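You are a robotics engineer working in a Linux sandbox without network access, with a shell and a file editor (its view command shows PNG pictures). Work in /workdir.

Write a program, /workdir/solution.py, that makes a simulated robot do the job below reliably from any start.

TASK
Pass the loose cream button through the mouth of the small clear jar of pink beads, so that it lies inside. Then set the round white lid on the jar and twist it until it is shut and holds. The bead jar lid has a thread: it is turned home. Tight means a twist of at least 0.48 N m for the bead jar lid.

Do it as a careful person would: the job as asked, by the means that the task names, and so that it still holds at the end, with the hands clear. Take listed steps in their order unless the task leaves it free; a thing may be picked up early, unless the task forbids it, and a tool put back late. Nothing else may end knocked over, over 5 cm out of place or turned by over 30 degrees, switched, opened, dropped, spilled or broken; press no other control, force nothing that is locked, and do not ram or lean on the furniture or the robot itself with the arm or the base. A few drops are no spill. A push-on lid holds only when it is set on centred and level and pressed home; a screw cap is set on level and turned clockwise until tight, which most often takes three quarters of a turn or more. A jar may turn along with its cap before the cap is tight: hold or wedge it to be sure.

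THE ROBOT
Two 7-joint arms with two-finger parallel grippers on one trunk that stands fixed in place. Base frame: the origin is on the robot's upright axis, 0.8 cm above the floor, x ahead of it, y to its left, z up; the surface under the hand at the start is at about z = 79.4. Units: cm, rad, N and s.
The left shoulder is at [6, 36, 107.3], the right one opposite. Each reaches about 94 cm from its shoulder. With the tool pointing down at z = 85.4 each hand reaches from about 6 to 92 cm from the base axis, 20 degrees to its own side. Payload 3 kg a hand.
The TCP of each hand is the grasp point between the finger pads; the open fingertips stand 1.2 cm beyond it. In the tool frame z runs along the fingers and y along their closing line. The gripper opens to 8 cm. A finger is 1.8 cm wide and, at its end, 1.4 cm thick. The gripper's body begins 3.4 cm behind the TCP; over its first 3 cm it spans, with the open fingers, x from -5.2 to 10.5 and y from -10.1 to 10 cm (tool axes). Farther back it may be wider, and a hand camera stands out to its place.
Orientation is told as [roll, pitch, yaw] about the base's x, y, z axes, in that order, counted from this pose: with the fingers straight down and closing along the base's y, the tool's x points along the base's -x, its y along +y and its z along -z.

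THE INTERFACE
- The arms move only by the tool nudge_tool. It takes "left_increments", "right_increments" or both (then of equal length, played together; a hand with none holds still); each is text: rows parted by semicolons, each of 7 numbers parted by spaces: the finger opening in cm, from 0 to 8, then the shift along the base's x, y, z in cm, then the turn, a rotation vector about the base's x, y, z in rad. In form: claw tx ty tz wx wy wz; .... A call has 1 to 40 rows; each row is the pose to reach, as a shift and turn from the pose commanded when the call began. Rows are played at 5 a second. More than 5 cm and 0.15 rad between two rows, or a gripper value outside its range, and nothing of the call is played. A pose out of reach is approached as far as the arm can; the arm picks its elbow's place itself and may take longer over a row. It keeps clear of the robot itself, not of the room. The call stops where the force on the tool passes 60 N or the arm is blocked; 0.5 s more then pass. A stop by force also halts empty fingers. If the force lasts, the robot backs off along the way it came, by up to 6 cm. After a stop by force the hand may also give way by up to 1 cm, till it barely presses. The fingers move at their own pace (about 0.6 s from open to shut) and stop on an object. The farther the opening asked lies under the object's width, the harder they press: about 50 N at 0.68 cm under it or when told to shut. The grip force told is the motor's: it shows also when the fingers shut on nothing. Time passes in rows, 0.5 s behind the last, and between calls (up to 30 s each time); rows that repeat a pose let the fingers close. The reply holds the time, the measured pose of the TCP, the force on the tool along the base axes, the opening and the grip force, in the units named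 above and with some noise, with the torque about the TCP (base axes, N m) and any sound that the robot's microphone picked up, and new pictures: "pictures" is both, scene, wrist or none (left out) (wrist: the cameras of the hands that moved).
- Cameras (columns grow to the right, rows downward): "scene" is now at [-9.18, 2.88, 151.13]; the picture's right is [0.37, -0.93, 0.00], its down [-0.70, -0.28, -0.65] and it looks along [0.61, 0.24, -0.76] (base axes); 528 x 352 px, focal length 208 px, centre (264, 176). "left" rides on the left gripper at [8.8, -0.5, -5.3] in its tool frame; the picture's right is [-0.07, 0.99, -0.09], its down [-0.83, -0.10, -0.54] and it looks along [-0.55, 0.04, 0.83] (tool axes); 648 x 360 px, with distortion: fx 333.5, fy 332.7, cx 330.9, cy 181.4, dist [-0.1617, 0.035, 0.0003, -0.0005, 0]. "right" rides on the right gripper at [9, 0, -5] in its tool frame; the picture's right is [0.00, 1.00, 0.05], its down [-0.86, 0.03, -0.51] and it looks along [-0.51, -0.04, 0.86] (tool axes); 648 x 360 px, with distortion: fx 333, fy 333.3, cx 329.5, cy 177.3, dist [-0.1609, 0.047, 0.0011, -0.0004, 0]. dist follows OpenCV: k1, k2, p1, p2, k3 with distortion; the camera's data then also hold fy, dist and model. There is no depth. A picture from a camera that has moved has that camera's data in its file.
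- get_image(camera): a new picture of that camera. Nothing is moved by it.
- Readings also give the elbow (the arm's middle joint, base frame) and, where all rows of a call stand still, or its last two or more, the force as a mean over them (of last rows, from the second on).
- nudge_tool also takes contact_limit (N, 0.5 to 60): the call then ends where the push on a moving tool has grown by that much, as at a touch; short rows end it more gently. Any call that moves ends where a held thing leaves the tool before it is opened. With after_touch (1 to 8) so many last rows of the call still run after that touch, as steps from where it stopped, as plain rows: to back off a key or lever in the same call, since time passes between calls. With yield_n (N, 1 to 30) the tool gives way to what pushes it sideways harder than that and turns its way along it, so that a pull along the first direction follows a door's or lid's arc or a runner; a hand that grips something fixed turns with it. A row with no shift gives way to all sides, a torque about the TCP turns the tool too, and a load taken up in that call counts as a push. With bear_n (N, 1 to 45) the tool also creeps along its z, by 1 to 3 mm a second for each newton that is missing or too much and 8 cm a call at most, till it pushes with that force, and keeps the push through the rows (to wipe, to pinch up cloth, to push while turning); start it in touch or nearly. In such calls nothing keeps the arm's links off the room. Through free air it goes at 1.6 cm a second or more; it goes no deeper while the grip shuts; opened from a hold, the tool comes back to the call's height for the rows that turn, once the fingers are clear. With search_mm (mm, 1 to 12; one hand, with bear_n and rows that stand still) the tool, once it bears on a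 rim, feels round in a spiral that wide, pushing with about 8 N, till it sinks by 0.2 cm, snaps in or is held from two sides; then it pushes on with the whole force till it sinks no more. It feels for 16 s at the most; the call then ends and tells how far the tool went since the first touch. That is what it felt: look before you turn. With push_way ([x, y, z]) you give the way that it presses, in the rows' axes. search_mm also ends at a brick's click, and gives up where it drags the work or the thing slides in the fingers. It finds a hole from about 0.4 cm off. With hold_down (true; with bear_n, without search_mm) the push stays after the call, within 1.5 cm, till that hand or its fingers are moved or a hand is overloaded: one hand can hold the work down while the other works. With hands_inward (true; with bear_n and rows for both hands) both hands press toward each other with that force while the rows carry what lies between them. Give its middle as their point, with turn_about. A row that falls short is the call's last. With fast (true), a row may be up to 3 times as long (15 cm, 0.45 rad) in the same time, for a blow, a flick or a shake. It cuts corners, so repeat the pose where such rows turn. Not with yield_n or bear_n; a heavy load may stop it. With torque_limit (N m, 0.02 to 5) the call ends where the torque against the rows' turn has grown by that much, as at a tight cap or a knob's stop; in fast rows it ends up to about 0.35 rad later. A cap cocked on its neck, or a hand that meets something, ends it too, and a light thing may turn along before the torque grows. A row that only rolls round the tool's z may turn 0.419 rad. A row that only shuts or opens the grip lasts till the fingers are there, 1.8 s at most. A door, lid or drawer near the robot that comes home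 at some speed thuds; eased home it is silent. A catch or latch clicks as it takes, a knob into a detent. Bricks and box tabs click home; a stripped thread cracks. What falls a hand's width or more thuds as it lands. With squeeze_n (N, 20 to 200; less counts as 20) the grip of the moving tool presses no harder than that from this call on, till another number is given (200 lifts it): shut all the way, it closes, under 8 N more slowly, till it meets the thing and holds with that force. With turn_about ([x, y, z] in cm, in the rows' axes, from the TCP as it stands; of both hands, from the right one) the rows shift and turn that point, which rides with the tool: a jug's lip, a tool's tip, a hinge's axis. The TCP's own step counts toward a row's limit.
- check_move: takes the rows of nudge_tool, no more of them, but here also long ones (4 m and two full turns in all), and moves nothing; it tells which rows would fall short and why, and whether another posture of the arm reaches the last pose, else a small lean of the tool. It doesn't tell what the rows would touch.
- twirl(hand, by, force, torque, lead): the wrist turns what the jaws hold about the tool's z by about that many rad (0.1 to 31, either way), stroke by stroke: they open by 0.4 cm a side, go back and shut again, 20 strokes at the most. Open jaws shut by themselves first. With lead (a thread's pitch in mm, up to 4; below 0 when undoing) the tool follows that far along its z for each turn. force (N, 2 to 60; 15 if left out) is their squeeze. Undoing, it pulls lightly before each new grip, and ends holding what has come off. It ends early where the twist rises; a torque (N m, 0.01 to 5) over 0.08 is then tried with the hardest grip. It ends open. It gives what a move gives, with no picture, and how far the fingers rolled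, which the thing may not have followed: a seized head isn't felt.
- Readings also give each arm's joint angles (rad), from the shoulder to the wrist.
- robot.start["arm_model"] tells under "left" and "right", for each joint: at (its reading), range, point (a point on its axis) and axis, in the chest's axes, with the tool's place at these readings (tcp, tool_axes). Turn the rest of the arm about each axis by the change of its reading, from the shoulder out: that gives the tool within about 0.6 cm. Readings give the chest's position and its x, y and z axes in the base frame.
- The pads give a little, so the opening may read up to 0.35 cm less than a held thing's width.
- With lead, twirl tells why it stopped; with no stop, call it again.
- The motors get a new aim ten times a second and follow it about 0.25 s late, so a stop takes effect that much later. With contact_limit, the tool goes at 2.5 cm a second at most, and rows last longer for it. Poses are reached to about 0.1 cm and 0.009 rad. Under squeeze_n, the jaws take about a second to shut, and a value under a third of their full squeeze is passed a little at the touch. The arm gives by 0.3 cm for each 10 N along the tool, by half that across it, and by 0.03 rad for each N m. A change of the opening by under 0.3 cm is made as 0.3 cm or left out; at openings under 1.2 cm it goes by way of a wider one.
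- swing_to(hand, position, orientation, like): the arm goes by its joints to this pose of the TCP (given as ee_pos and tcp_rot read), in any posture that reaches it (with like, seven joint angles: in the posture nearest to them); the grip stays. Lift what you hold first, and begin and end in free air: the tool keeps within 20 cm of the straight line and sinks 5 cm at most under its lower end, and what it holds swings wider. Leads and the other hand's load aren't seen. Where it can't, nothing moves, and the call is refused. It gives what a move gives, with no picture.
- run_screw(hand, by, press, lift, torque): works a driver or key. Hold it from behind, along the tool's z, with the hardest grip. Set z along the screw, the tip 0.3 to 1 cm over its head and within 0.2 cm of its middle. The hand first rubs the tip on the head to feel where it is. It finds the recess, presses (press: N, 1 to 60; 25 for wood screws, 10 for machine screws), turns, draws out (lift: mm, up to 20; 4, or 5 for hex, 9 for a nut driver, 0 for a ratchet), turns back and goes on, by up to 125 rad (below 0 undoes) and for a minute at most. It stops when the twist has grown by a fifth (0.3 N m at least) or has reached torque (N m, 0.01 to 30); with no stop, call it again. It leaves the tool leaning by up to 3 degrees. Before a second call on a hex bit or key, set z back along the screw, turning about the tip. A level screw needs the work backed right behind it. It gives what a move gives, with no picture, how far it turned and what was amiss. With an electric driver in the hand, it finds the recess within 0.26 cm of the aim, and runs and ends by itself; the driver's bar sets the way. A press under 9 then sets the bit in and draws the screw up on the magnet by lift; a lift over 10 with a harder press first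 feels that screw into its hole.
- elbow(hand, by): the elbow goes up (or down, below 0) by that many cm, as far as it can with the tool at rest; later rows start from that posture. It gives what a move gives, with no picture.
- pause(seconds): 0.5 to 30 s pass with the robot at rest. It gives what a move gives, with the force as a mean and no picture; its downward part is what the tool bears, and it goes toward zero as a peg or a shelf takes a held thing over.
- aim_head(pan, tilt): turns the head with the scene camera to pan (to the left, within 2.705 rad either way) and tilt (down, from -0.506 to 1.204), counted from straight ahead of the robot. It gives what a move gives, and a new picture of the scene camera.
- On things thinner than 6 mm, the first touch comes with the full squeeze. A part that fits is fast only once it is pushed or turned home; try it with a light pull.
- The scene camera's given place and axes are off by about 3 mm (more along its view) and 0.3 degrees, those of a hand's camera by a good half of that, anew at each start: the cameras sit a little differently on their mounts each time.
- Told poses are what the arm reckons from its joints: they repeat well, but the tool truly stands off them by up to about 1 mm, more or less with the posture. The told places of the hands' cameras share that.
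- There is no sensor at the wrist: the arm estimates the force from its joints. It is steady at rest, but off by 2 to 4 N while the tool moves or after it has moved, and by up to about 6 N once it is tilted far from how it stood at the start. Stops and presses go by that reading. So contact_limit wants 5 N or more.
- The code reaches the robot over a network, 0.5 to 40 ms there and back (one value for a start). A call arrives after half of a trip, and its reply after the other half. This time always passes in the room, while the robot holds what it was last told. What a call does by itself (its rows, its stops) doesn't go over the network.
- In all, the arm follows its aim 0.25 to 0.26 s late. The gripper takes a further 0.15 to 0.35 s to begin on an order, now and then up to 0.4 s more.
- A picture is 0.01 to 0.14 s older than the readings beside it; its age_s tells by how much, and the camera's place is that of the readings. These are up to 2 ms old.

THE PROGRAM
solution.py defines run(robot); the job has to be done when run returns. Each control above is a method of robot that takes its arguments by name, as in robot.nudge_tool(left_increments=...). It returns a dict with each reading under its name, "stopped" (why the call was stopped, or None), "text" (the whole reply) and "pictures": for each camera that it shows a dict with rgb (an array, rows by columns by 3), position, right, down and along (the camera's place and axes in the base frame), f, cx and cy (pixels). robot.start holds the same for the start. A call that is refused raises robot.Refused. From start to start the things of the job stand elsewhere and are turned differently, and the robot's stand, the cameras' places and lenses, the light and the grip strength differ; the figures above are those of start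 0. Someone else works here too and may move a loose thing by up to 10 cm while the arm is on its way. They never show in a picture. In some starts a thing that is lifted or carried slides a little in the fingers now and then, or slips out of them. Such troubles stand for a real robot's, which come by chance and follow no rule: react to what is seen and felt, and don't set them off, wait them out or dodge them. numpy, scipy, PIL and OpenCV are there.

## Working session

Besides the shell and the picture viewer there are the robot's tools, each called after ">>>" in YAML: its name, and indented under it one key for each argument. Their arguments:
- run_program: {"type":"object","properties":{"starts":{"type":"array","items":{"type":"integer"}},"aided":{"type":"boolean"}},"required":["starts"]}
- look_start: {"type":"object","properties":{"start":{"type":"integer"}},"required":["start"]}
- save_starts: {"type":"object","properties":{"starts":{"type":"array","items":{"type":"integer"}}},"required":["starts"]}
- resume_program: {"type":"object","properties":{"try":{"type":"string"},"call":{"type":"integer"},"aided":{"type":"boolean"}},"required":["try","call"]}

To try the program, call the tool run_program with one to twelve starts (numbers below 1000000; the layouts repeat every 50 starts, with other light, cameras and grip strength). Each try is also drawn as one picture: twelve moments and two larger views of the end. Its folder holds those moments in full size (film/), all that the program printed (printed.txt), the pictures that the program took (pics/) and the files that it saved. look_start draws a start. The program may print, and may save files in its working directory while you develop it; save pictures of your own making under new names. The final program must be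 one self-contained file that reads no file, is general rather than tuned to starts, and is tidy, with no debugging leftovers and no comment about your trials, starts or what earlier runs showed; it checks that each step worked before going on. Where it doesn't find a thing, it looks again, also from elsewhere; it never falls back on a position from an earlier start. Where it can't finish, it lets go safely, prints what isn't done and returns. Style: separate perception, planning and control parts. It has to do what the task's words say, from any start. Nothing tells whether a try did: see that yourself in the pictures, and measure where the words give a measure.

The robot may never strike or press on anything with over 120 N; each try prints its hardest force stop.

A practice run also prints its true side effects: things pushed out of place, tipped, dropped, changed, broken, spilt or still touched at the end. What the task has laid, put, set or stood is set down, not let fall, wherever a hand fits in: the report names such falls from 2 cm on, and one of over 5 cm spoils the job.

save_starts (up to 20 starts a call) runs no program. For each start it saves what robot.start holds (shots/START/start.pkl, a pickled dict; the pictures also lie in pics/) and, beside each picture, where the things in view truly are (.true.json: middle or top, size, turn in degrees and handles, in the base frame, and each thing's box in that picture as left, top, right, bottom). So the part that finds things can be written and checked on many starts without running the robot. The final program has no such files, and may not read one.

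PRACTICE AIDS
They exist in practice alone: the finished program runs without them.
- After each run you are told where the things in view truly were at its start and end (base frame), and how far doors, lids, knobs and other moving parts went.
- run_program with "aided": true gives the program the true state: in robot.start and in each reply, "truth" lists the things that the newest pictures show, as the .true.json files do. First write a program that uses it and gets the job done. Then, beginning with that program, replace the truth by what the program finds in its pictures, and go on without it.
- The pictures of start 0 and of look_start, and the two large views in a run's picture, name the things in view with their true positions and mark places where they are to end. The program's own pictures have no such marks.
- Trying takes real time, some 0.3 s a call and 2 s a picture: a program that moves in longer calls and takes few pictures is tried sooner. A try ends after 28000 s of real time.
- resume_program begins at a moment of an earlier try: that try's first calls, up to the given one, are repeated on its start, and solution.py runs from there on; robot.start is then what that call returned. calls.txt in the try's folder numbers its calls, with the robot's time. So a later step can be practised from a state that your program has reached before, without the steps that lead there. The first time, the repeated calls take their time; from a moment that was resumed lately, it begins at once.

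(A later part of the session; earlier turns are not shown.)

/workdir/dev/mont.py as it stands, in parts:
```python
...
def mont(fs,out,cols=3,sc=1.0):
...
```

```bash
cd /workdir; cat runs/010_*/printed.txt | cut -c1-400; mkdir -p src
cat > src/a_head.py <<'E'
"""Put the cream button into the bead jar, then screw the white lid on tight.

Units are cm, rad, N and N m, in the robot's base frame. The file has four
parts: geometry, perception, planning and control.
"""
from dataclasses import dataclass, replace

import cv2
import numpy as np
from scipy import ndimage, optimize
from scipy.spatial.transform import Rotation

# =============================================================================
# Geometry
# =============================================================================

UP = np.array([0.0, 0.0, 1.0])
FINGERS_DOWN = np.diag([-1.0, 1.0, -1.0])
E
cat > src/b_perc.py <<'E'


# =============================================================================
# Perception
# =============================================================================

class Grid:
    """A level raster: rows run along the base's x, columns along its y."""

    def __init__(self, low, high, step):
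        self.low, self.step = np.array(low, float), step
        xs, ys = (np.arange(a, b + step / 2, step) for a, b in zip(low, high))
        self.xy = np.stack(np.meshgrid(xs, ys, indexing="ij"), -1)
        self.shape = self.xy.shape[:2]

    @classmethod
    def around(cls, xy, half, step):
        return cls(np.array(xy[:2]) - half, np.array(xy[:2]) + half, step)

    def peaks(self, score, least, apart):
        """Local maxima above `least` as (value, cell), the best first."""
        top = ndimage.maximum_filter(score, 2 * int(apart / self.step) + 1)
        cells = zip(*np.nonzero((score == top) & (score > least)))
        return sorted(((float(score[c]), c) for c in cells), reverse=True)


class View:
    """One picture of a hand's camera, with the camera's pose and lens."""

    def __init__(self, picture, tcp, tool_axes, gap):
        self.image = np.log(picture["rgb"].astype(np.float32) + 8.0)
        self.eye = np.array(picture["position"], float)
        self.axes = np.array([picture[k] for k in ("right", "down", "along")], float)
        self.focal = np.array([picture["f"], picture.get("fy", picture["f"])])
        self.centre = np.array([picture["cx"], picture["cy"]]) - PIX
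        self.dist = picture.get("dist", np.zeros(5))
        self.free = np.ones(self.image.shape[:2], np.uint8)
        for side in (-1, 1):
            corners = [(x, side * (gap / 2 + y), z)
                       for x in (-1.1, 1.1)
                       for y, z in ((-0.15, 1.4), (1.6, 1.4), (-0.15, -2.0), (3.0, -2.0), (3.0, -3.5))]
            pixels, _ = self.project(tcp + np.array(corners) @ tool_axes.T)
            cv2.fillConvexPoly(self.free, cv2.convexHull(pixels.astype(np.int32)), 0)

    def project(self, points):
        """Pixels of points, and whether the lens model holds for them."""
        local = (points - self.eye) @ self.axes.T
        depth = np.maximum(local[..., 2], 0.1)
        x, y = local[..., 0] / depth, local[..., 1] / depth
        in_front = (local[..., 2] > 0.1) & (x * x + y * y < 2.2)
        r2 = np.minimum(x * x + y * y, 2.2)
        k1, k2, p1, p2, k3 = self.dist
        radial = 1 + r2 * (k1 + r2 * (k2 + r2 * k3))
        u = x * radial + 2 * p1 * x * y + p2 * (r2 + 2 * x * x)
        v = y * radial + 2 * p2 * x * y + p1 * (r2 + 2 * y * y)
        return np.stack([u, v], -1) * self.focal + self.centre, in_front

    def sample(self, points):
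        """Log colours at a 2-D array of points, and which of them are seen."""
        pixels, in_front = self.project(points)
        pixels = np.clip(pixels, -9999, 9999).astype(np.float32)
        colours = cv2.remap(self.image, pixels, None, cv2.INTER_LINEAR,
                            borderMode=cv2.BORDER_REPLICATE)
        return colours, in_front & (cv2.remap(self.free, pixels, None, cv2.INTER_NEAREST) > 0)

    def from_above(self, grid, z):
        """The picture laid out on the level plane at height z."""
        return self.sample(np.dstack([grid.xy, np.full(grid.shape, z)]))


def blur(image, sigma):
    return cv2.GaussianBlur(image, (0, 0), sigma)


def table_height(views):
    """The height of the level plane on which the pictures agree best."""
    def agreement(z, step):
        grid = Grid(*WORK_AREA, step)
        total, squares, count = (np.zeros(grid.shape) for _ in range(3))
        for view in views:
            colours, seen = view.from_above(grid, z)
            grey = colours.mean(2)
            detail = np.tanh((blur(grey, 0.8) - blur(grey, 2.5)) / 0.03) * seen
            total += detail
            squares += detail ** 2
            count += seen
        return (total ** 2 - squares).sum() / max((squares * (count - 1)).sum(), 1e-6)

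    rough = max(np.arange(60.0, 96.0, 1.5), key=lambda z: agreement(z, 1.0))
    heights = rough + np.arange(-1.8, 1.9, 0.3)
    scores = np.array([agreement(z, 0.4) for z in heights])
    weights = np.maximum(scores - np.sort(scores)[-5], 1e-9)
    return float(heights @ weights / weights.sum())
PIX=0.5
WORK_AREA=((15,-70),(85,70))
E
cat > dev/ld.py <<'E'
import glob,pickle,sys,time
exec(open('src/a_head.py').read()); exec(open('src/b_perc.py').read())
sys.path.insert(0,'dev'); from mont import mont
np.set_printoptions(precision=2,suppress=True,linewidth=200)
def data():
    for f in sorted(glob.glob('runs/009_*/rec.pkl')+glob.glob('runs/010_*/rec.pkl')):
        rec=pickle.load(open(f,'rb'))
        for r in rec: r['view']=View(r['pic'],*r['pose'],r['gap'])
        yield f.split('/')[1][4:],rec
def show(l): return (255*np.clip((np.exp(l)-8)/255,0,1)**0.6)[...,::-1].astype(np.uint8)
E
cat > dev/t1.py <<'E'
exec(open('dev/ld.py').read())
ims=[]
for n,rec in data():
    V=[r['view'] for r in rec[:8]];T=rec[7]['truth'];z0=T['bead jar']['foot_top_z'][0]
    t=time.time();z=table_height(V);print(n,z0,round(z-z0,2),round(time.time()-t,1),[(k,v['size'][2]) for k,v in T.items() if v.get('size',[0]*3)[2]>2.5])
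    g=Grid(*WORK_AREA,0.22)
    A=[v.from_above(g,z0+1) for v in V]
    S=np.array([np.where(s[...,None],c,np.nan) for c,s in A])
    import warnings; warnings.simplefilter('ignore')
    ims.append(show(np.nan_to_num(np.nanmean(S,0))))
mont(ims,'view/a.png',3)
E
python dev/t1.py
```

```text
start13 81.6 0.27 0.7 [('bead jar', 7.1), ('tumbler', 10.6)]
start2 82.0 -0.06 0.6 [('bead jar', 7.1), ('tumbler', 9.1)]
start4 81.3 -0.32 0.6 [('bead jar', 7.0), ('tumbler', 9.5)]
start7 72.4 0.34 0.6 [('bead jar', 6.4), ('tumbler', 9.0)]
start1 70.9 0.31 0.6 [('bead jar', 6.1)]
start17 80.7 0.39 0.6 [('bead jar', 6.9), ('tumbler', 10.0)]
start18 71.6 0.19 0.6 [('bead jar', 6.2), ('tumbler', 9.3)]
start3 80.3 0.59 0.6 [('bead jar', 6.9), ('tumbler', 10.3)]
start30 82.4 0.12 0.6 [('bead jar', 7.1), ('tumbler', 10.7)]
start5 81.3 0.17 0.6 [('bead jar', 7.0), ('tumbler', 9.6)]
start6 79.7 -0.23 0.6 [('bead jar', 6.9), ('tumbler', 10.1)]
start9 69.9 0.47 0.6 [('bead jar', 6.1), ('tumbler', 9.1)]
```

View /workdir/view/a.png

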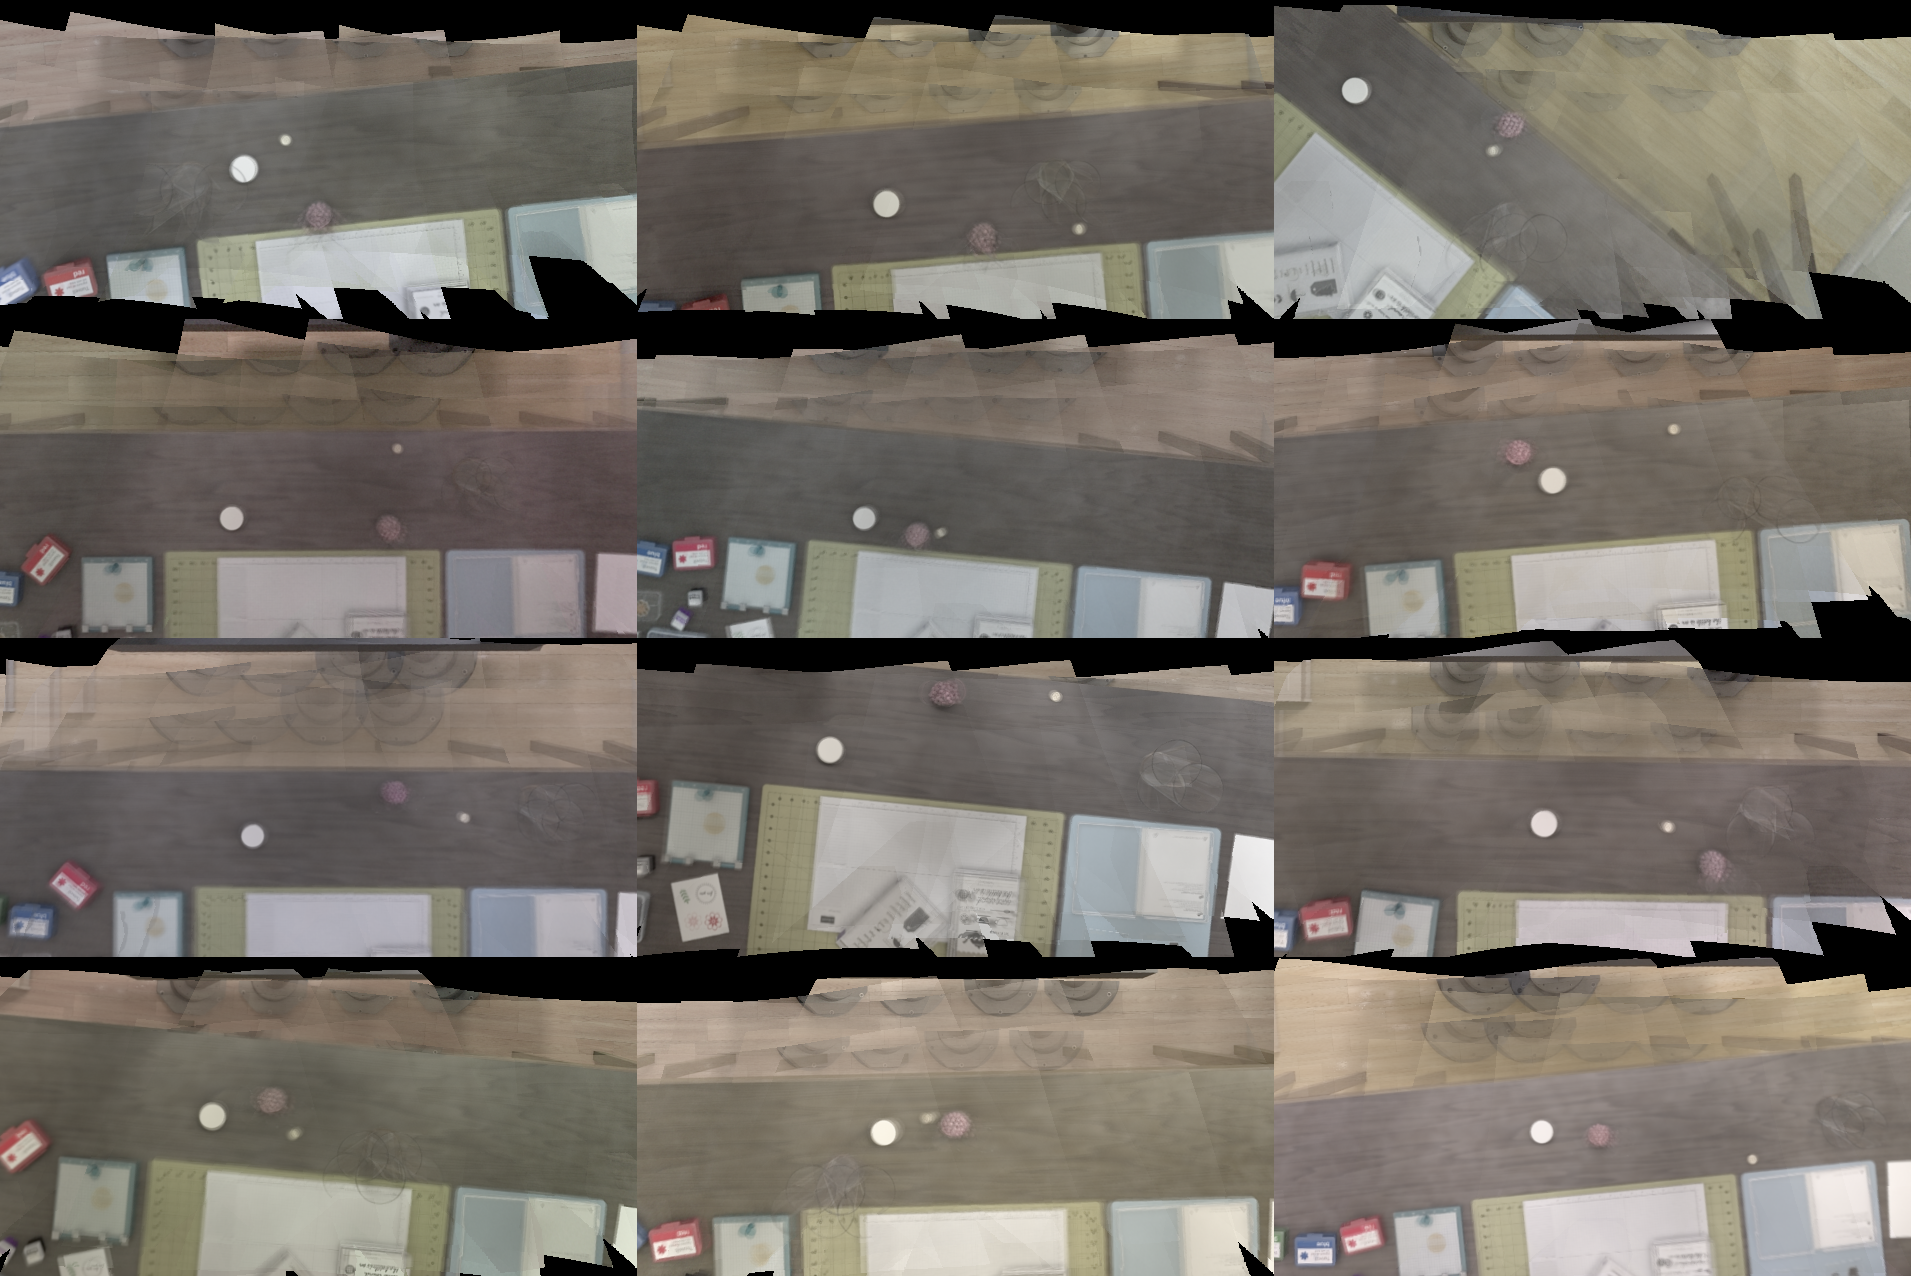

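```bash
cd /workdir; python - <<'E'
s=open('src/b_perc.py').read()
s=s[:s.index('PIX=0.5')]
s+='''

def mosaic(views, grid, z):
    """The mean of the pictures on a level plane, and where any of them sees."""
    total, count = np.zeros(grid.shape + (3,), np.float32), np.zeros(grid.shape, np.float32)
    for view in views:
        colours, seen = view.from_above(grid, z)
        shared = seen & (count > 0)
        if shared.sum() > 200:  # Even out exposure and colour cast.
            colours = colours + np.median(total[shared] / count[shared, None] - colours[shared], 0)
        total += colours * seen[..., None]
        count += seen
    return total / np.maximum(count, 1)[..., None], count > 0


def spokes(count):
    angles = np.arange(count) * 2 * np.pi / count
    return np.stack([np.cos(angles), np.sin(angles), 0 * angles], -1)


def blob_score(values, seen, grid, inner, outer):
    """By how much a round patch exceeds its surroundings on nearly all sides."""
    values = np.where(seen, blur(values, 0.15 * inner / grid.step + 0.5), np.nan)

    def shifted(offset):
        return ndimage.shift(values, -offset[:2] / grid.step, order=0, cval=np.nan)

    steps = [np.minimum(values, shifted(inner * way)) - shifted(outer * way) for way in spokes(16)]
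    steps = np.sort(np.nan_to_num(steps), 0)
    return steps[1:6].mean(0)


def brightness(colours):
    return colours.mean(-1)


def pinkness(colours):
    return colours @ np.float32([1.0, -1.3, 0.3])


def yellowness(colours):
    return colours @ np.float32([0.5, 0.5, -1.0])


def find_glasses(views, table):
    """Upright glasses, found by the thin dark circle of their rims."""
    grid = Grid(*WORK_AREA, 0.2)
    kernel = Grid.around((0, 0), 5.6, grid.step).xy
    reach = np.linalg.norm(kernel, axis=2) + 1e-6
    nx, ny = kernel[..., 0] / reach, kernel[..., 1] / reach
    best, size = np.zeros(grid.shape), np.zeros(grid.shape + (2,))
    for height in np.arange(8.0, 12.5, 0.4):
        lines, count = np.zeros((3,) + grid.shape, np.float32), np.zeros(grid.shape, np.float32)
        for view in views:
            colours, seen = view.from_above(grid, table + height)
            seen &= np.linalg.norm(grid.xy - view.eye[:2], axis=2) < 1.2 * (view.eye[2] - table - height)
            grey = blur(brightness(colours), 1.0)
            xx, xy, yy = (cv2.Sobel(grey, -1, a, 2 - a) / 4 for a in range(3))
            strength = np.sqrt(xx ** 2 + 2 * xy ** 2 + yy ** 2)
            if seen.any():
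                lines += np.array([xx, xy, yy]) * seen / (strength + 2 * np.median(strength[seen]))
                count += seen
        lines /= np.sqrt(np.maximum(count, 2))
        for radius in np.arange(3.0, 5.0, 0.15):
            ring = np.exp(-0.5 * ((reach - radius) / 0.1) ** 2)
            score = sum(cv2.filter2D(part, -1, ring * weight / ring.sum(), borderType=cv2.BORDER_CONSTANT)
                        for part, weight in zip(lines, (nx * nx, 2 * nx * ny, ny * ny)))
            size[score > best] = radius, height
            best = np.maximum(best, score)
    return [(s, grid.xy[c], size[c]) for s, c in grid.peaks(best, 0.05, 6.0)]
PIX=0.5
WORK_AREA=((15,-70),(85,70))
'''
open('src/b_perc.py','w').write(s)
E
cat > dev/t2.py <<'E'
exec(open('dev/ld.py').read())
for n,rec in data():
    V=[r['view'] for r in rec[:8]];T=rec[7]['truth']
    z=table_height(V);g=Grid(*WORK_AREA,0.2);print(n)
    for name,h,f,a,b in [('bead jar lid',1.2,brightness,1.9,3.6),('button',0.3,brightness,0.6,1.7),('bead jar',2,pinkness,1.2,4)]:
        m,s=mosaic(V,g,z+h);sc=blob_score(f(m),s,g,a,b);mb=blur(m,1.5)
        if name=='bead jar lid': w=mb[g.peaks(sc,0.02,3)[0][1]]
        print('   ',name,' | '.join('%.2f d%.1f y%.2f p%.2f b%.2f'%(v,np.linalg.norm(g.xy[c]-T[name]['centre'][:2]),yellowness(mb[c]-w),pinkness(mb[c]-w),brightness(mb[c]-w)) for v,c in g.peaks(sc,0.02,3)[:2]))
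    t=time.time();G=find_glasses(V,z);tt=T.get('tumbler',{'centre':[0,0,0],'size':0})
    print('    glass',tt['size'],' | '.join('%.2f d%.1f %s'%(s,np.linalg.norm(p-tt['centre'][:2]),q) for s,p,q in G[:2]),round(time.time()-t,1))
E
python dev/t2.py
```

```text
start13
    bead jar lid 1.17 d0.5 y0.00 p0.00 b0.00 | 0.30 d42.4 y0.03 p0.03 b-0.52
    button 1.04 d0.3 y0.11 p-0.01 b-0.19 | 0.44 d60.8 y0.03 p0.04 b-0.35
    bead jar 0.39 d58.9 y0.41 p0.78 b-1.23 | 0.27 d52.9 y0.34 p0.61 b-1.15
    glass [9.0, 8.8, 10.6] 0.82 d0.2 [ 4.35 10.4 ] | 0.33 d22.3 [ 3.  11.6] 6.8
start2
    bead jar lid 1.10 d0.3 y0.00 p0.00 b0.00 | 0.25 d22.3 y0.03 p0.18 b-0.92
    button 1.07 d0.2 y0.10 p0.01 b-0.20 | 0.24 d48.7 y0.25 p0.06 b-0.49
    bead jar 0.09 d0.7 y0.03 p0.19 b-0.81 | 0.06 d35.7 y0.02 p0.09 b-1.40
    glass [8.1, 7.9, 9.1] 0.93 d0.1 [3.9 8.8] | 0.32 d37.1 [3. 8.] 6.6
start4
    bead jar lid 1.22 d0.4 y0.00 p0.00 b0.00 | 0.19 d35.8 y0.02 p0.22 b-0.69
    button 0.97 d0.3 y0.09 p0.01 b-0.09 | 0.19 d28.9 y0.15 p0.02 b-1.09
    bead jar 0.15 d0.6 y0.02 p0.22 b-0.75 | 0.02 d67.8 y0.16 p0.03 b-0.97
    glass [8.5, 8.3, 9.5] 1.01 d0.3 [4.2 9.6] | 0.37 d37.2 [ 3.  12.4] 6.6
start7
    bead jar lid 1.01 d0.5 y0.00 p0.00 b0.00 | 0.41 d40.2 y0.00 p-0.00 b-0.24
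    button 0.71 d0.1 y0.12 p0.03 b-0.40 | 0.38 d83.6 y0.05 p0.10 b-0.32
    bead jar 0.45 d77.6 y0.37 p1.02 b-1.15 | 0.12 d0.3 y0.06 p0.23 b-0.93
    glass [7.7, 7.5, 9.0] 0.77 d0.0 [3.75 8.4 ] | 0.33 d90.8 [ 3.15 11.2 ] 6.6
start1
    bead jar lid 1.00 d0.1 y0.00 p0.00 b0.00 | 0.44 d36.9 y-0.02 p-0.01 b-0.01
    button 0.88 d0.2 y0.11 p0.01 b-0.25 | 0.51 d61.5 y-0.04 p0.01 b-0.08
    bead jar 0.56 d50.4 y0.22 p1.06 b-0.94 | 0.15 d0.2 y0.05 p0.21 b-0.63
    glass 0 0.39 d90.2 [3.15 9.2 ] | 0.37 d82.5 [ 3. 10.] 6.7
start17
    bead jar lid 0.99 d0.4 y0.00 p0.00 b0.00 | 0.46 d53.9 y0.00 p0.01 b-0.39
    button 0.73 d0.1 y0.10 p0.01 b-0.18 | 0.35 d88.7 y0.04 p0.10 b-0.43
    bead jar 0.42 d50.6 y0.43 p0.94 b-1.22 | 0.23 d0.2 y0.04 p0.32 b-0.60
    glass [7.8, 7.6, 10.0] 0.87 d0.2 [3.75 9.6 ] | 0.35 d52.3 [ 3.3 10.8] 6.6
start18
    bead jar lid 0.99 d0.3 y0.00 p0.00 b0.00 | 0.43 d51.4 y-0.01 p-0.00 b-0.21
    button 0.82 d0.1 y0.10 p0.01 b-0.09 | 0.19 d91.7 y0.07 p0.25 b-0.35
    bead jar 0.57 d72.1 y0.26 p1.10 b-0.97 | 0.24 d0.7 y-0.02 p0.33 b-0.79
    glass [7.9, 7.7, 9.3] 0.92 d0.1 [3.9 9.2] | 0.45 d108.9 [3.3 8. ] 6.6
start3
    bead jar lid 1.11 d0.1 y0.00 p0.00 b0.00 | 0.18 d27.7 y-0.00 p0.28 b-0.82
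    button 0.79 d0.1 y0.09 p0.01 b-0.13 | 0.26 d79.1 y-0.01 p-0.01 b-0.66
    bead jar 0.25 d66.7 y0.22 p0.74 b-1.09 | 0.19 d0.5 y0.00 p0.28 b-0.94
    glass [8.6, 8.3, 10.3] 0.74 d0.1 [4.2 9.6] | 0.37 d109.8 [ 4.35 10.8 ] 6.9
start30
    bead jar lid 1.07 d0.4 y0.00 p0.00 b0.00 | 0.39 d51.5 y0.01 p0.01 b-0.30
    button 1.04 d0.3 y0.10 p-0.00 b-0.09 | 0.30 d83.0 y0.06 p0.11 b-0.42
    bead jar 0.42 d87.0 y0.29 p0.87 b-1.06 | 0.28 d81.3 y0.22 p0.63 b-1.09
    glass [8.4, 8.2, 10.7] 0.69 d0.1 [ 4.05 10.4 ] | 0.39 d39.4 [3. 8.] 6.6
start5
    bead jar lid 1.08 d0.4 y0.00 p0.00 b0.00 | 0.56 d49.0 y0.02 p-0.00 b-0.73
    button 0.84 d0.4 y0.11 p-0.01 b-0.27 | 0.35 d62.4 y0.02 p0.09 b-0.19
    bead jar 0.25 d56.2 y0.31 p0.85 b-0.91 | 0.12 d0.1 y0.04 p0.20 b-0.76
    glass [9.0, 8.7, 9.6] 0.98 d0.4 [4.35 9.2 ] | 0.36 d71.4 [3.  9.2] 6.7
start6
    bead jar lid 0.91 d0.1 y0.00 p0.00 b0.00 | 0.41 d16.1 y0.03 p0.21 b-0.64
    button 0.84 d0.0 y0.11 p0.02 b-0.20 | 0.33 d67.4 y0.05 p0.13 b-0.24
    bead jar 0.51 d67.3 y0.32 p0.89 b-1.04 | 0.27 d62.5 y0.28 p0.73 b-1.04
    glass [8.8, 8.6, 10.1] 1.02 d0.1 [ 4.2 10. ] | 0.33 d19.8 [3.  8.4] 6.9
start9
    bead jar lid 0.78 d0.3 y0.00 p0.00 b0.00 | 0.39 d44.1 y0.02 p0.02 b-0.13
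    button 0.78 d0.4 y0.13 p0.02 b-0.35 | 0.31 d91.2 y0.08 p0.16 b-0.30
    bead jar 0.49 d57.0 y0.30 p0.97 b-0.96 | 0.20 d0.2 y0.09 p0.28 b-0.68
    glass [8.0, 7.8, 9.1] 0.74 d0.2 [3.9 8.8] | 0.39 d113.6 [3.75 8.  ] 6.7
```

```bash
cd /workdir; cat > dev/t3.py <<'E'
exec(open('dev/ld.py').read())
def fit_mouth(view, guess, z):
    rings = spokes(90)[:, None] * np.arange(1.8, 3.0, 0.02)[:, None]
    def roundness(xy, soft):
        colours, seen = view.sample(rings + [xy[0], xy[1], z])
        slope = ndimage.gaussian_filter1d(brightness(colours), soft, axis=1, order=1, mode="nearest")
        return float(np.sqrt(((np.tanh(slope / 0.02) * seen).mean(0) ** 2).mean()))
    tries = Grid.around(guess, 1.0, 0.07).xy.reshape(-1, 2)
    xy = max(tries, key=lambda p: roundness(p, 2.5))
    xy = max(Grid.around(xy, 0.1, 0.0125).xy.reshape(-1, 2), key=lambda p: roundness(p, 1.2))
    return xy, roundness(xy, 1.2)
ims=[]
for n,rec in data():
    o=n;E=[]
    for r in rec:
        if r['tag']=='nadir':
            J=r['truth']['bead jar'];c=np.array(J['centre'][:2]);t=time.time();zt=J['foot_top_z'][1]
            xy,s=fit_mouth(r['view'],c+[.33,.41],zt);E.append(xy-c);dt=time.time()-t
            o+=f" | {xy-c} s={s:.2f} off={fit_mouth(r['view'],c+[2,0],zt)[1]:.2f} {fit_mouth(r['view'],c+[6,0],zt)[1]:.2f} cam {r['view'].eye[:2]-c}"
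            im=show(r['view'].from_above(Grid.around(xy,3.2,0.025),zt)[0]).copy();cv2.circle(im,(128,128),int(J['size'][0]/2/0.025),(0,255,0));ims.append(im)
    print(o,'mean',np.mean(E,0),round(dt,1))
mont(ims,'view/a.png',6)
E
python dev/t3.py
```

```text
start13 | [-0.01  0.21] s=0.45 off=0.15 0.07 cam [-0.02 -0.06] | [ 0.16 -0.25] s=0.48 off=0.17 0.09 cam [ 0.05 -0.05] mean [ 0.08 -0.02] 0.5
start2 | [-0.01 -0.06] s=0.45 off=0.15 0.09 cam [-0.07  0.08] | [ 0.04 -0.09] s=0.50 off=0.15 0.09 cam [ 0.   -0.05] mean [ 0.02 -0.07] 0.5
start4 | [0.13 0.17] s=0.38 off=0.11 0.08 cam [-0.08 -0.05] | [-0.22 -0.13] s=0.36 off=0.11 0.08 cam [-0.03  0.01] mean [-0.05  0.02] 0.5
start7 | [-0.12  0.15] s=0.46 off=0.14 0.11 cam [-0.04  0.01] | [ 0.02 -0.2 ] s=0.52 off=0.16 0.12 cam [-0.07 -0.16] mean [-0.05 -0.02] 0.5
start1 | [ 0.22 -0.2 ] s=0.40 off=0.15 0.08 cam [-0.1   0.13] | [-0.05 -0.06] s=0.47 off=0.14 0.09 cam [-0.03 -0.07] mean [ 0.08 -0.13] 0.5
start17 | [0.13 0.11] s=0.46 off=0.15 0.12 cam [-0.08  0.09] | [-0.11 -0.08] s=0.49 off=0.14 0.12 cam [-0.09 -0.01] mean [0.01 0.02] 0.5
start18 | [ 0.39 -0.04] s=0.25 off=0.12 0.08 cam [-0.02  0.12] | [-0.29 -0.08] s=0.47 off=0.11 0.05 cam [-0.03 -0.02] mean [ 0.05 -0.06] 0.5
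start3 | [-0.15 -0.09] s=0.47 off=0.13 0.06 cam [-0.01 -0.01] | [0.17 0.17] s=0.55 off=0.12 0.07 cam [-0.05  0.02] mean [0.01 0.04] 0.5
start30 | [-0.05 -0.06] s=0.19 off=0.13 0.06 cam [-10.4  -5.9] | [-0.05 -0.07] s=0.20 off=0.11 0.07 cam [-10.56  -7.19] mean [-0.05 -0.06] 0.5
start5 | [0.02 0.13] s=0.51 off=0.13 0.08 cam [-0.05  0.03] | [-0.13  0.03] s=0.54 off=0.12 0.08 cam [ 0.02 -0.03] mean [-0.06  0.08] 0.5
start6 | [ 0.01 -0.03] s=0.46 off=0.11 0.08 cam [0.   0.03] | [ 0.15 -0.01] s=0.50 off=0.14 0.06 cam [-0.01  0.  ] mean [ 0.08 -0.02] 0.5
start9 | [0.25 0.05] s=0.30 off=0.14 0.08 cam [ 0.   -0.02] | [ 0.2  -0.02] s=0.25 off=0.14 0.10 cam [-0.04 -0.02] mean [0.22 0.02] 0.5
```

View /workdir/view/a.png

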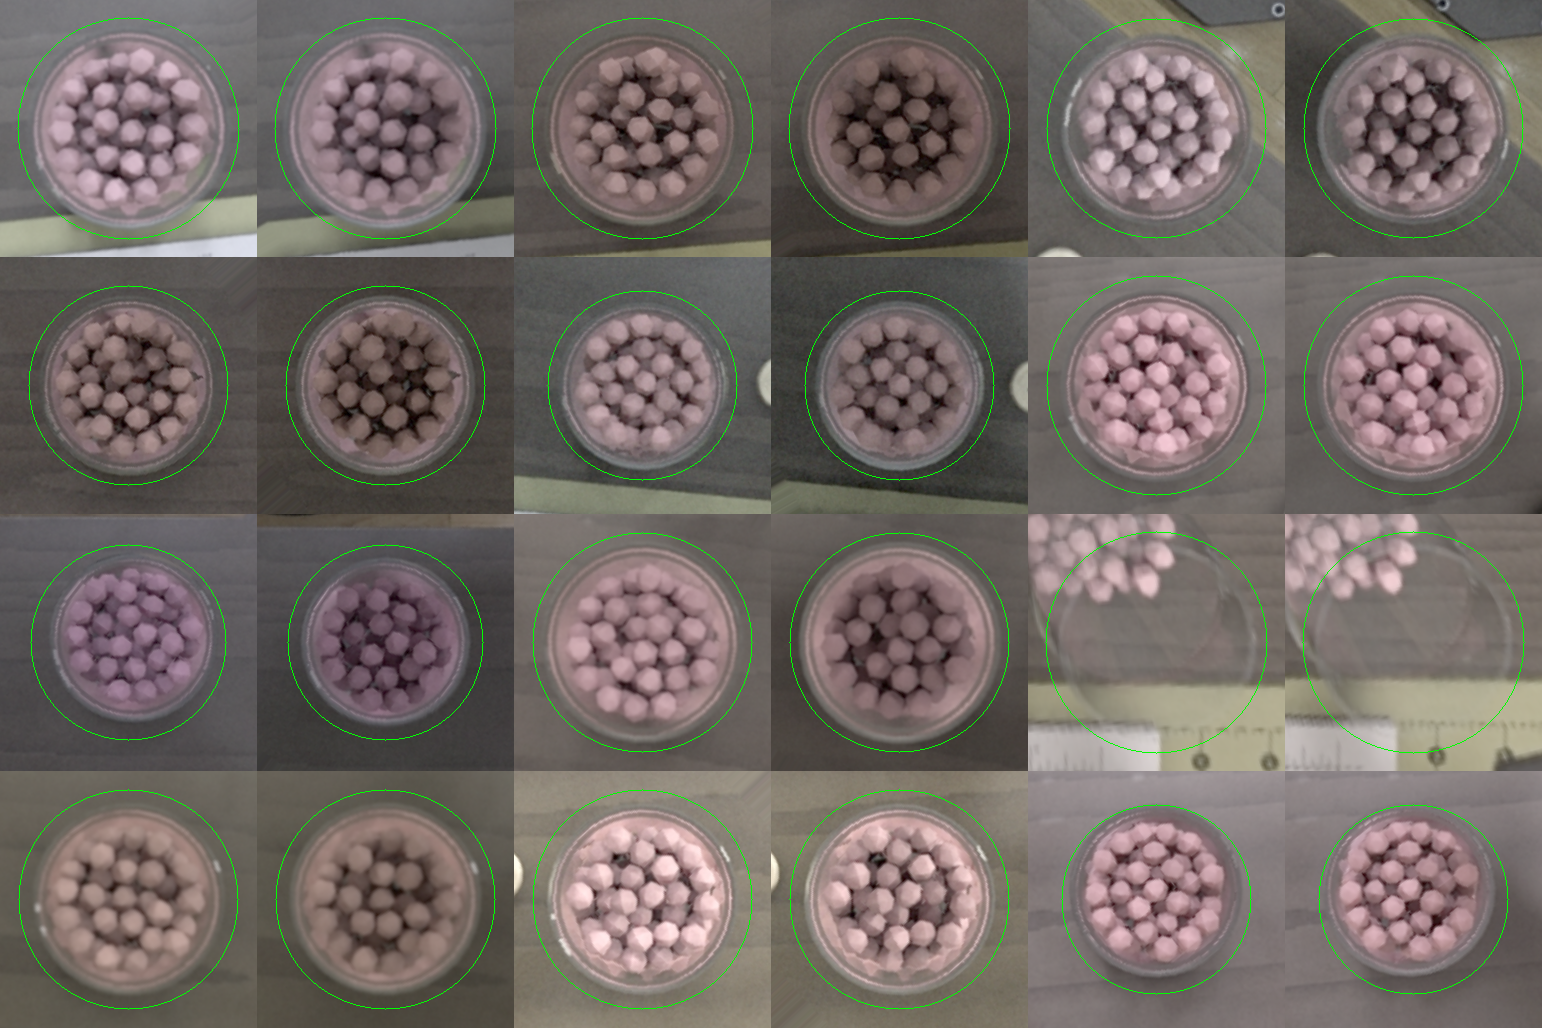

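```bash
cd /workdir; cat > src/a_head.py <<'E'
"""Put the cream button into the bead jar, then screw the white lid on tight.

The hands' cameras find the things. One hand lets the button in at the jar's
mouth, one seats the lid and turns it home; then one hand holds the jar from
the side while the other tightens the lid against a measured twist.

Units are cm, rad, N and N m, in the robot's base frame. The file has four
parts: geometry, perception, planning and control.
"""
from dataclasses import dataclass, field, replace
from itertools import product

import cv2
import numpy as np
from scipy import ndimage, optimize
from scipy.spatial import cKDTree
from scipy.spatial.transform import Rotation

# =============================================================================
# Geometry
# =============================================================================

UP = np.array([0.0, 0.0, 1.0])
FINGERS_DOWN = np.diag([-1.0, 1.0, -1.0])
FINGERTIP = 1.2                 # beyond the TCP
PAD_HALF_WIDTH = 0.9
WIDE_OPEN = 8.0
WORK_AREA = ((12.0, -75.0), (88.0, 75.0))

# Rough radii, used until a thing has been measured.
ROUGH_RADIUS = {"button": 1.1, "lid": 2.65, "jar": 2.65}
# Heights as multiples of the thing's radius; the jar is as wide as its lid.
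HEIGHT_PER_RADIUS = {"button": 0.3, "lid": 0.46, "jar": 2.52}


def heading(angle):
    return np.array([np.cos(angle), np.sin(angle), 0.0])


def spokes(count):
    """Level unit vectors, evenly spread round the circle."""
    return np.array([heading(2 * np.pi * k / count) for k in range(count)])


def at(xy, z):
    return np.array([xy[0], xy[1], z])


def level_distance(a, b):
    return float(np.hypot(a[0] - b[0], a[1] - b[1]))


@dataclass(frozen=True)
class Pose:
    """A tool pose whose closing line is level.

    yaw is not wrapped, so it also tells which way round the wrist has gone.
    lean tips the tool about the closing line; above 0 the camera rises.
    """
    position: np.ndarray
    yaw: float
    lean: float = 0.0

    @classmethod
    def placing(cls, tool_point, target, yaw, lean=0.0):
        """The pose that puts a point of the tool frame at `target`."""
        pose = cls(np.array(target, float), yaw, lean)
        return pose.shifted(-pose.axes @ tool_point)

    @property
    def axes(self):
        return Rotation.from_euler("yz", [self.lean, self.yaw]).as_matrix() @ FINGERS_DOWN

    def shifted(self, shift):
        return replace(self, position=self.position + shift)

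    def at_height(self, z):
        return replace(self, position=at(self.position, z))

    def to_base(self, tool_points):
        return self.position + np.asarray(tool_points) @ self.axes.T

    def steps_to(self, goal, stride, turn):
        """Evenly spaced poses from here to `goal`, without this one."""
        shift, yaw, lean = goal.position - self.position, goal.yaw - self.yaw, goal.lean - self.lean
        count = int(np.ceil(max(np.linalg.norm(shift) / stride, np.hypot(yaw, lean) / turn, 1)))
        return [Pose(self.position + part * shift, self.yaw + part * yaw, self.lean + part * lean)
                for part in np.arange(1, count + 1) / count]


@dataclass
class Thing:
    """An upright cylinder."""
    kind: str
    xy: np.ndarray
    radius: float
    foot: float
    height: float

    @classmethod
    def of_kind(cls, kind, xy, foot, radius=None):
        radius = radius or ROUGH_RADIUS[kind]
        return cls(kind, np.array(xy[:2]), radius, foot, HEIGHT_PER_RADIUS[kind] * radius)

    @property
    def top(self):
        return self.foot + self.height


@dataclass
class Scene:
    """What is known of the table and of the things on it."""
    table: float = None
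    button: Thing = None
    lid: Thing = None
    jar: Thing = None
    glasses: list = field(default_factory=list)

    def obstacles(self, *but):
        things = [self.button, self.lid, self.jar] + self.glasses
        return [t for t in things if t is not None and t.kind not in but]
E
python - <<'E'
s=open('src/b_perc.py').read()
s=s[:s.index('def mosaic')].replace('- PIX','- 0.5').replace('''        self.free = np.ones(self.image.shape[:2], np.uint8)
        for side in (-1, 1):
            corners = [(x, side * (gap / 2 + y), z)
                       for x in (-1.1, 1.1)
                       for y, z in ((-0.15, 1.4), (1.6, 1.4), (-0.15, -2.0), (3.0, -2.0), (3.0, -3.5))]
''','''        self.free = np.ones(self.image.shape[:2], np.uint8)  # 0 where a finger is
        outline = ((-0.15, 1.4), (1.6, 1.4), (-0.15, -2.0), (3.0, -2.0), (3.0, -3.5))
        for side in (-1, 1):
            corners = [(x, side * (gap / 2 + y), z) for x in (-1.1, 1.1) for y, z in outline]
''').replace('''def table_height''','''def brightness(colours):
    return colours.mean(-1)


def pinkness(colours):
    return colours @ np.float32([1.0, -1.3, 0.3])


def yellowness(colours):
    return colours @ np.float32([0.5, 0.5, -1.0])


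def creaminess(colours):
    return brightness(colours) + yellowness(colours) - pinkness(colours)


# What sets each thing off from its surroundings, and by how much at least.
LOOKS = {"button": (creaminess, 0.2), "lid": (brightness, 0.25), "jar": (pinkness, 0.04)}


def table_height''').replace("grey = colours.mean(2)","grey = brightness(colours)")
s+='''def mosaic(views, grid, z):
    """The mean of the pictures on a level plane, and where any of them sees."""
    total, count = np.zeros(grid.shape + (3,), np.float32), np.zeros(grid.shape, np.float32)
    for view in views:
        colours, seen = view.from_above(grid, z)
        shared = seen & (count > 0)
        if shared.sum() > 200:  # Even out exposure and colour cast.
            colours = colours + np.median(total[shared] / count[shared, None] - colours[shared], 0)
        total += colours * seen[..., None]
        count += seen
    return total / np.maximum(count, 1)[..., None], count > 0


def blob_score(values, seen, grid, radius):
    """By how much a round patch exceeds its surroundings on nearly all sides."""
    inner, outer = 0.6 * radius, 1.25 * radius + 0.35
    values = np.where(seen, blur(values, 0.1 * radius / grid.step + 0.5), np.nan)

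    def shifted(offset):
        return ndimage.shift(values, -offset[:2] / grid.step, order=0, cval=np.nan)

    steps = [np.minimum(values, shifted(inner * way)) - shifted(outer * way) for way in spokes(16)]
    return np.sort(np.nan_to_num(steps), 0)[1:6].mean(0)


def find_blobs(views, grid, model):
    """Patches that look like `model`, the best first, as (score, xy, tint).

    The tint is the patch's colour against the whitest part of the pictures.
    """
    channel, least = LOOKS[model.kind]
    z = model.foot + 0.3 * model.height if model.kind == "jar" else model.top
    colours, seen = mosaic(views, grid, z)
    if not seen.any():
        return []
    score = blob_score(channel(colours), seen, grid, model.radius)
    shades = colours[seen]
    white = np.median(shades[brightness(shades) >= np.percentile(brightness(shades), 97)], 0)
    tint = blur(colours, 0.3 * model.radius / grid.step) - white
    blobs = []
    for value, cell in grid.peaks(score, least, 3.0):
        near = np.linalg.norm(grid.xy - grid.xy[cell], axis=2) < model.radius
        blobs.append((value, grid.xy[near & (score > 0.7 * value)].mean(0), tint[cell]))
    return blobs


def find_anywhere(views, model, away_from=()):
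    """Where in the work area the thing most likely is, or None."""
    def likeness(score, xy, tint):
        if any(level_distance(xy, other.xy) < other.radius + 0.5 for other in away_from):
            return 0.0
        if model.kind == "jar":  # Pink, not red.
            return score * (0.08 < pinkness(tint) < 0.5 and yellowness(tint) < 0.22)
        nearest = sorted(views, key=lambda view: level_distance(view.eye, xy))[:4]
        return score * any(fit_disc(view, replace(model, xy=xy)) for view in nearest)

    blobs = find_blobs(views, Grid(*WORK_AREA, 0.2), model)[:8]
    rated = [(likeness(*blob), blob[1]) for blob in blobs]
    score, xy = max(rated, key=lambda pair: pair[0], default=(0.0, None))
    return xy if score > 0 else None


def find_near(view, thing, within):
    """Where the thing shows within so many cm of its known place, or None."""
    grid = Grid.around(thing.xy, within + 2 * thing.radius + 1, 0.1)
    for _, xy, _ in find_blobs([view], grid, thing):
        if level_distance(xy, thing.xy) > within:
            continue
        if thing.kind == "jar":
            return xy
        disc = fit_disc(view, replace(thing, xy=xy))
        if disc:
            return disc[0]
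    return None


def fit_disc(view, thing):
    """Centre and radius of a light disc's top face; None if no disc is there."""
    xy, radius = thing.xy, thing.radius
    channel = LOOKS[thing.kind][0]
    for spread in (0.4, 0.2):
        ways = spokes(72)
        # Only the edge that faces away from the camera stands against the background.
        ways = ways[ways[:, :2] @ (view.eye[:2] - xy) < 1.3 * radius]
        radii = radius * np.linspace(1 - spread, 1 + spread, 81)
        colours, seen = view.sample(at(xy, thing.top) + ways[:, None] * radii[:, None])
        fall = -ndimage.gaussian_filter1d(np.exp(channel(colours)), 3.0, axis=1, order=1, mode="nearest")
        edge = (xy + ways[:, :2] * radii[fall.argmax(1), None])[seen.all(1)]
        if len(edge) < 24:
            return None
        fit = optimize.least_squares(lambda c: np.linalg.norm(edge - c[:2], axis=1) - c[2],
                                     [*xy, radius], loss="cauchy", f_scale=0.04)
        xy, radius = fit.x[:2], float(fit.x[2])
        if abs(radius / thing.radius - 1) > 0.22:
            return None
    return (xy, radius) if np.mean(np.abs(fit.fun) < 0.03 + 0.015 * radius) > 0.75 else None


def fit_mouth(view, jar):
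    """Centre of the concentric rings that the jar's rim shows from above, or None."""
    rings = spokes(90)[:, None] * np.arange(0.68 * jar.radius, 1.04 * jar.radius, 0.02)[:, None]

    def roundness(xy):
        colours, seen = view.sample(rings + at(xy, jar.top))
        fine, broad = (ndimage.gaussian_filter1d(brightness(colours), sigma, axis=1, order=1, mode="nearest")
                       for sigma in (1.3, 6.0))
        profile = (np.tanh((fine - broad) / 0.015) * seen).mean(0)
        return float(np.sqrt((profile ** 2).mean()))

    xy = jar.xy
    for half, step in ((0.8, 0.04), (0.05, 0.01)):
        xy = max(Grid.around(xy, half, step).xy.reshape(-1, 2), key=roundness)
    print("   mouth", round(roundness(xy), 2), np.round(xy - jar.xy, 2))  # DEV
    return xy if roundness(xy) > 0.17 else None


def shows_button_inside(view, jar, button):
    """Whether a cream patch of the button's size lies on the beads."""
    grid = Grid.around(jar.xy, jar.radius, 0.05)
    colours, seen = view.from_above(grid, jar.foot + 0.5 * jar.height)
    inside = seen & (np.linalg.norm(grid.xy - jar.xy, axis=2) < 0.9 * jar.radius)
    if not inside.any():
        return False
    colours = blur(colours, 2.0)
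    cream = (yellowness(colours) - 2 * pinkness(colours))
    lit = inside & (brightness(colours) > np.percentile(brightness(colours)[inside], 35))
    patch = lit & (cream > np.percentile(cream[lit], 30) + 0.25)
    labels, _ = ndimage.label(ndimage.binary_opening(patch, iterations=2))
    area = max(np.bincount(labels.ravel())[1:], default=0) * grid.step ** 2
    print("   button area", round(area / (np.pi * button.radius ** 2), 2))  # DEV
    return area > 0.25 * np.pi * button.radius ** 2


def find_glasses(views, table):
    """Upright glasses, found by the thin dark circle of their rims."""
    grid = Grid(*WORK_AREA, 0.2)
    kernel = Grid.around((0, 0), 5.6, grid.step).xy
    reach = np.linalg.norm(kernel, axis=2) + 1e-6
    nx, ny = kernel[..., 0] / reach, kernel[..., 1] / reach
    best, size = np.zeros(grid.shape), np.zeros(grid.shape + (2,))
    for height in np.arange(8.0, 12.1, 0.4):
        lines = dark_lines(views, grid, table + height)
        for radius in np.arange(3.3, 5.0, 0.15):
            ring = np.exp(-0.5 * ((reach - radius) / 0.1) ** 2)
            ring /= ring.sum()
            score = sum(cv2.filter2D(part, -1, ring * weight, borderType=cv2.BORDER_CONSTANT)
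                        for part, weight in zip(lines, (nx * nx, 2 * nx * ny, ny * ny)))
            size[score > best] = radius, height
            best = np.maximum(best, score)
    return [Thing("glass", grid.xy[cell], size[cell][0] + 0.4, table, size[cell][1] + 0.6)
            for _, cell in grid.peaks(best, 0.45, 6.0)]


def dark_lines(views, grid, z):
    """Second derivatives of brightness on a level plane, summed over the views."""
    lines, count = np.zeros((3,) + grid.shape, np.float32), np.zeros(grid.shape, np.float32)
    for view in views:
        colours, seen = view.from_above(grid, z)
        seen &= np.linalg.norm(grid.xy - view.eye[:2], axis=2) < 1.2 * (view.eye[2] - z)
        if seen.any():
            grey = blur(brightness(colours), 1.0)
            xx, xy, yy = (cv2.Sobel(grey, -1, k, 2 - k) for k in range(3))
            strength = np.sqrt(xx ** 2 + 2 * xy ** 2 + yy ** 2)
            lines += np.array([xx, xy, yy]) * seen / (strength + 2 * np.median(strength[seen]) + 1e-6)
            count += seen
    return lines / np.sqrt(np.maximum(count, 2))
'''
open('src/b_perc.py','w').write(s)
E
cat > dev/t2.py <<'E'
exec(open('dev/ld.py').read())
NM={'lid':'bead jar lid','button':'button','jar':'bead jar'}
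for n,rec in data():
    V=[r['view'] for r in rec[:8]];T=rec[7]['truth']
    z=table_height(V);o=n+' '
    for k in NM:
        xy=find_anywhere(V,Thing.of_kind(k,(0,0),z)); o+=f"{k} {None if xy is None else round(level_distance(xy,T[NM[k]]['centre']),2)} "
    for r in rec[8:]:
        k={'nadir':'jar'}.get(r['tag'],r['tag']);c=np.array(r['truth'][NM[k]]['centre'][:2]);t=Thing.of_kind(k,c+[1,1],z)
        xy=find_near(r['view'],t,6); o+=f"| {r['tag']} {None if xy is None else round(level_distance(xy,c),2)} "
        if r['tag']=='nadir' and xy is not None:
            import io,contextlib; f=io.StringIO()
            with contextlib.redirect_stdout(f): m=fit_mouth(r['view'],replace(t,xy=xy))
            o+=f"{None if m is None else m-c} s{f.getvalue().split()[1]}"
    print(o)
E
python dev/t2.py
```

```text
start13 lid 0.44 button 0.33 jar 0.41 | button 0.44 | lid 0.39 | jar 0.05 | jar 0.16 | nadir 0.25 [-0.01  0.22] s0.5| jar 0.17 | nadir 0.45 [ 0.15 -0.26] s0.51
start2 lid 0.31 button 0.2 jar 0.3 | button 0.19 | lid 0.08 | jar 1.01 | jar 0.3 | nadir 0.15 [-0.02 -0.07] s0.53| jar 0.6 | nadir 0.08 [ 0.05 -0.09] s0.58
start4 lid 0.48 button 0.29 jar 0.4 | button 0.14 | lid 0.27 | jar 0.51 | jar 0.22 | nadir 0.46 [0.14 0.18] s0.45| jar 0.65 | nadir 0.31 [-0.23 -0.14] s0.44
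start7 lid 0.57 button 0.28 jar 0.13 | button 0.27 | lid 0.43 | jar 0.6 | jar 0.26 | nadir 0.31 [-0.12  0.15] s0.49| jar 0.2 | nadir 0.25 [ 0.01 -0.2 ] s0.57
start1 lid 0.2 button 0.1 jar 0.18 | button 0.27 | lid 0.02 | jar 0.19 | jar 0.27 | nadir 0.46 [ 0.23 -0.12] s0.33| jar 0.21 | nadir 0.07 [-0.05 -0.05] s0.42
start17 lid 0.34 button 0.15 jar 0.17 | button 0.12 | lid 0.3 | jar 0.12 | jar 0.29 | nadir 0.25 [0.12 0.12] s0.51| jar 0.16 | nadir 0.14 [-0.11 -0.07] s0.56
start18 lid 0.26 button None jar 0.41 | button 0.24 | lid 0.21 | jar 0.36 | jar 0.33 | nadir 0.37 [0.27 0.08] s0.38| jar 0.17 | nadir 0.3 [-0.29 -0.07] s0.49
start3 lid 0.18 button 0.07 jar 0.08 | button 0.16 | lid 0.41 | jar 0.36 | jar 0.33 | nadir 0.27 [-0.15 -0.08] s0.5| jar 0.34 | nadir 0.28 [0.16 0.17] s0.6
start30 lid 0.23 button 0.27 jar 0.16 | button 0.12 | lid 0.15 | jar 0.08 | jar 0.04 | nadir 0.07 [0.17 0.09] s0.23| jar 0.09 | nadir 0.14 [0.16 0.09] s0.23
start5 lid 0.42 button 0.45 jar 0.1 | button 0.5 | lid 0.14 | jar 0.23 | jar 0.44 | nadir 0.16 [0.02 0.14] s0.49| jar 0.16 | nadir 0.25 [-0.14  0.02] s0.58
start6 lid 0.22 button 0.09 jar 0.13 | button 0.11 | lid 0.08 | jar 0.29 | jar 0.26 | nadir 0.09 [-0.   -0.03] s0.52| jar 0.37 | nadir 0.12 [ 0.15 -0.  ] s0.59
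start9 lid 0.31 button None jar 0.02 | button 0.25 | lid 0.4 | jar 0.14 | jar 0.19 | nadir 0.08 [0.09 0.03] s0.3| jar 0.53 | nadir 0.17 [-0.01 -0.08] s0.31
```

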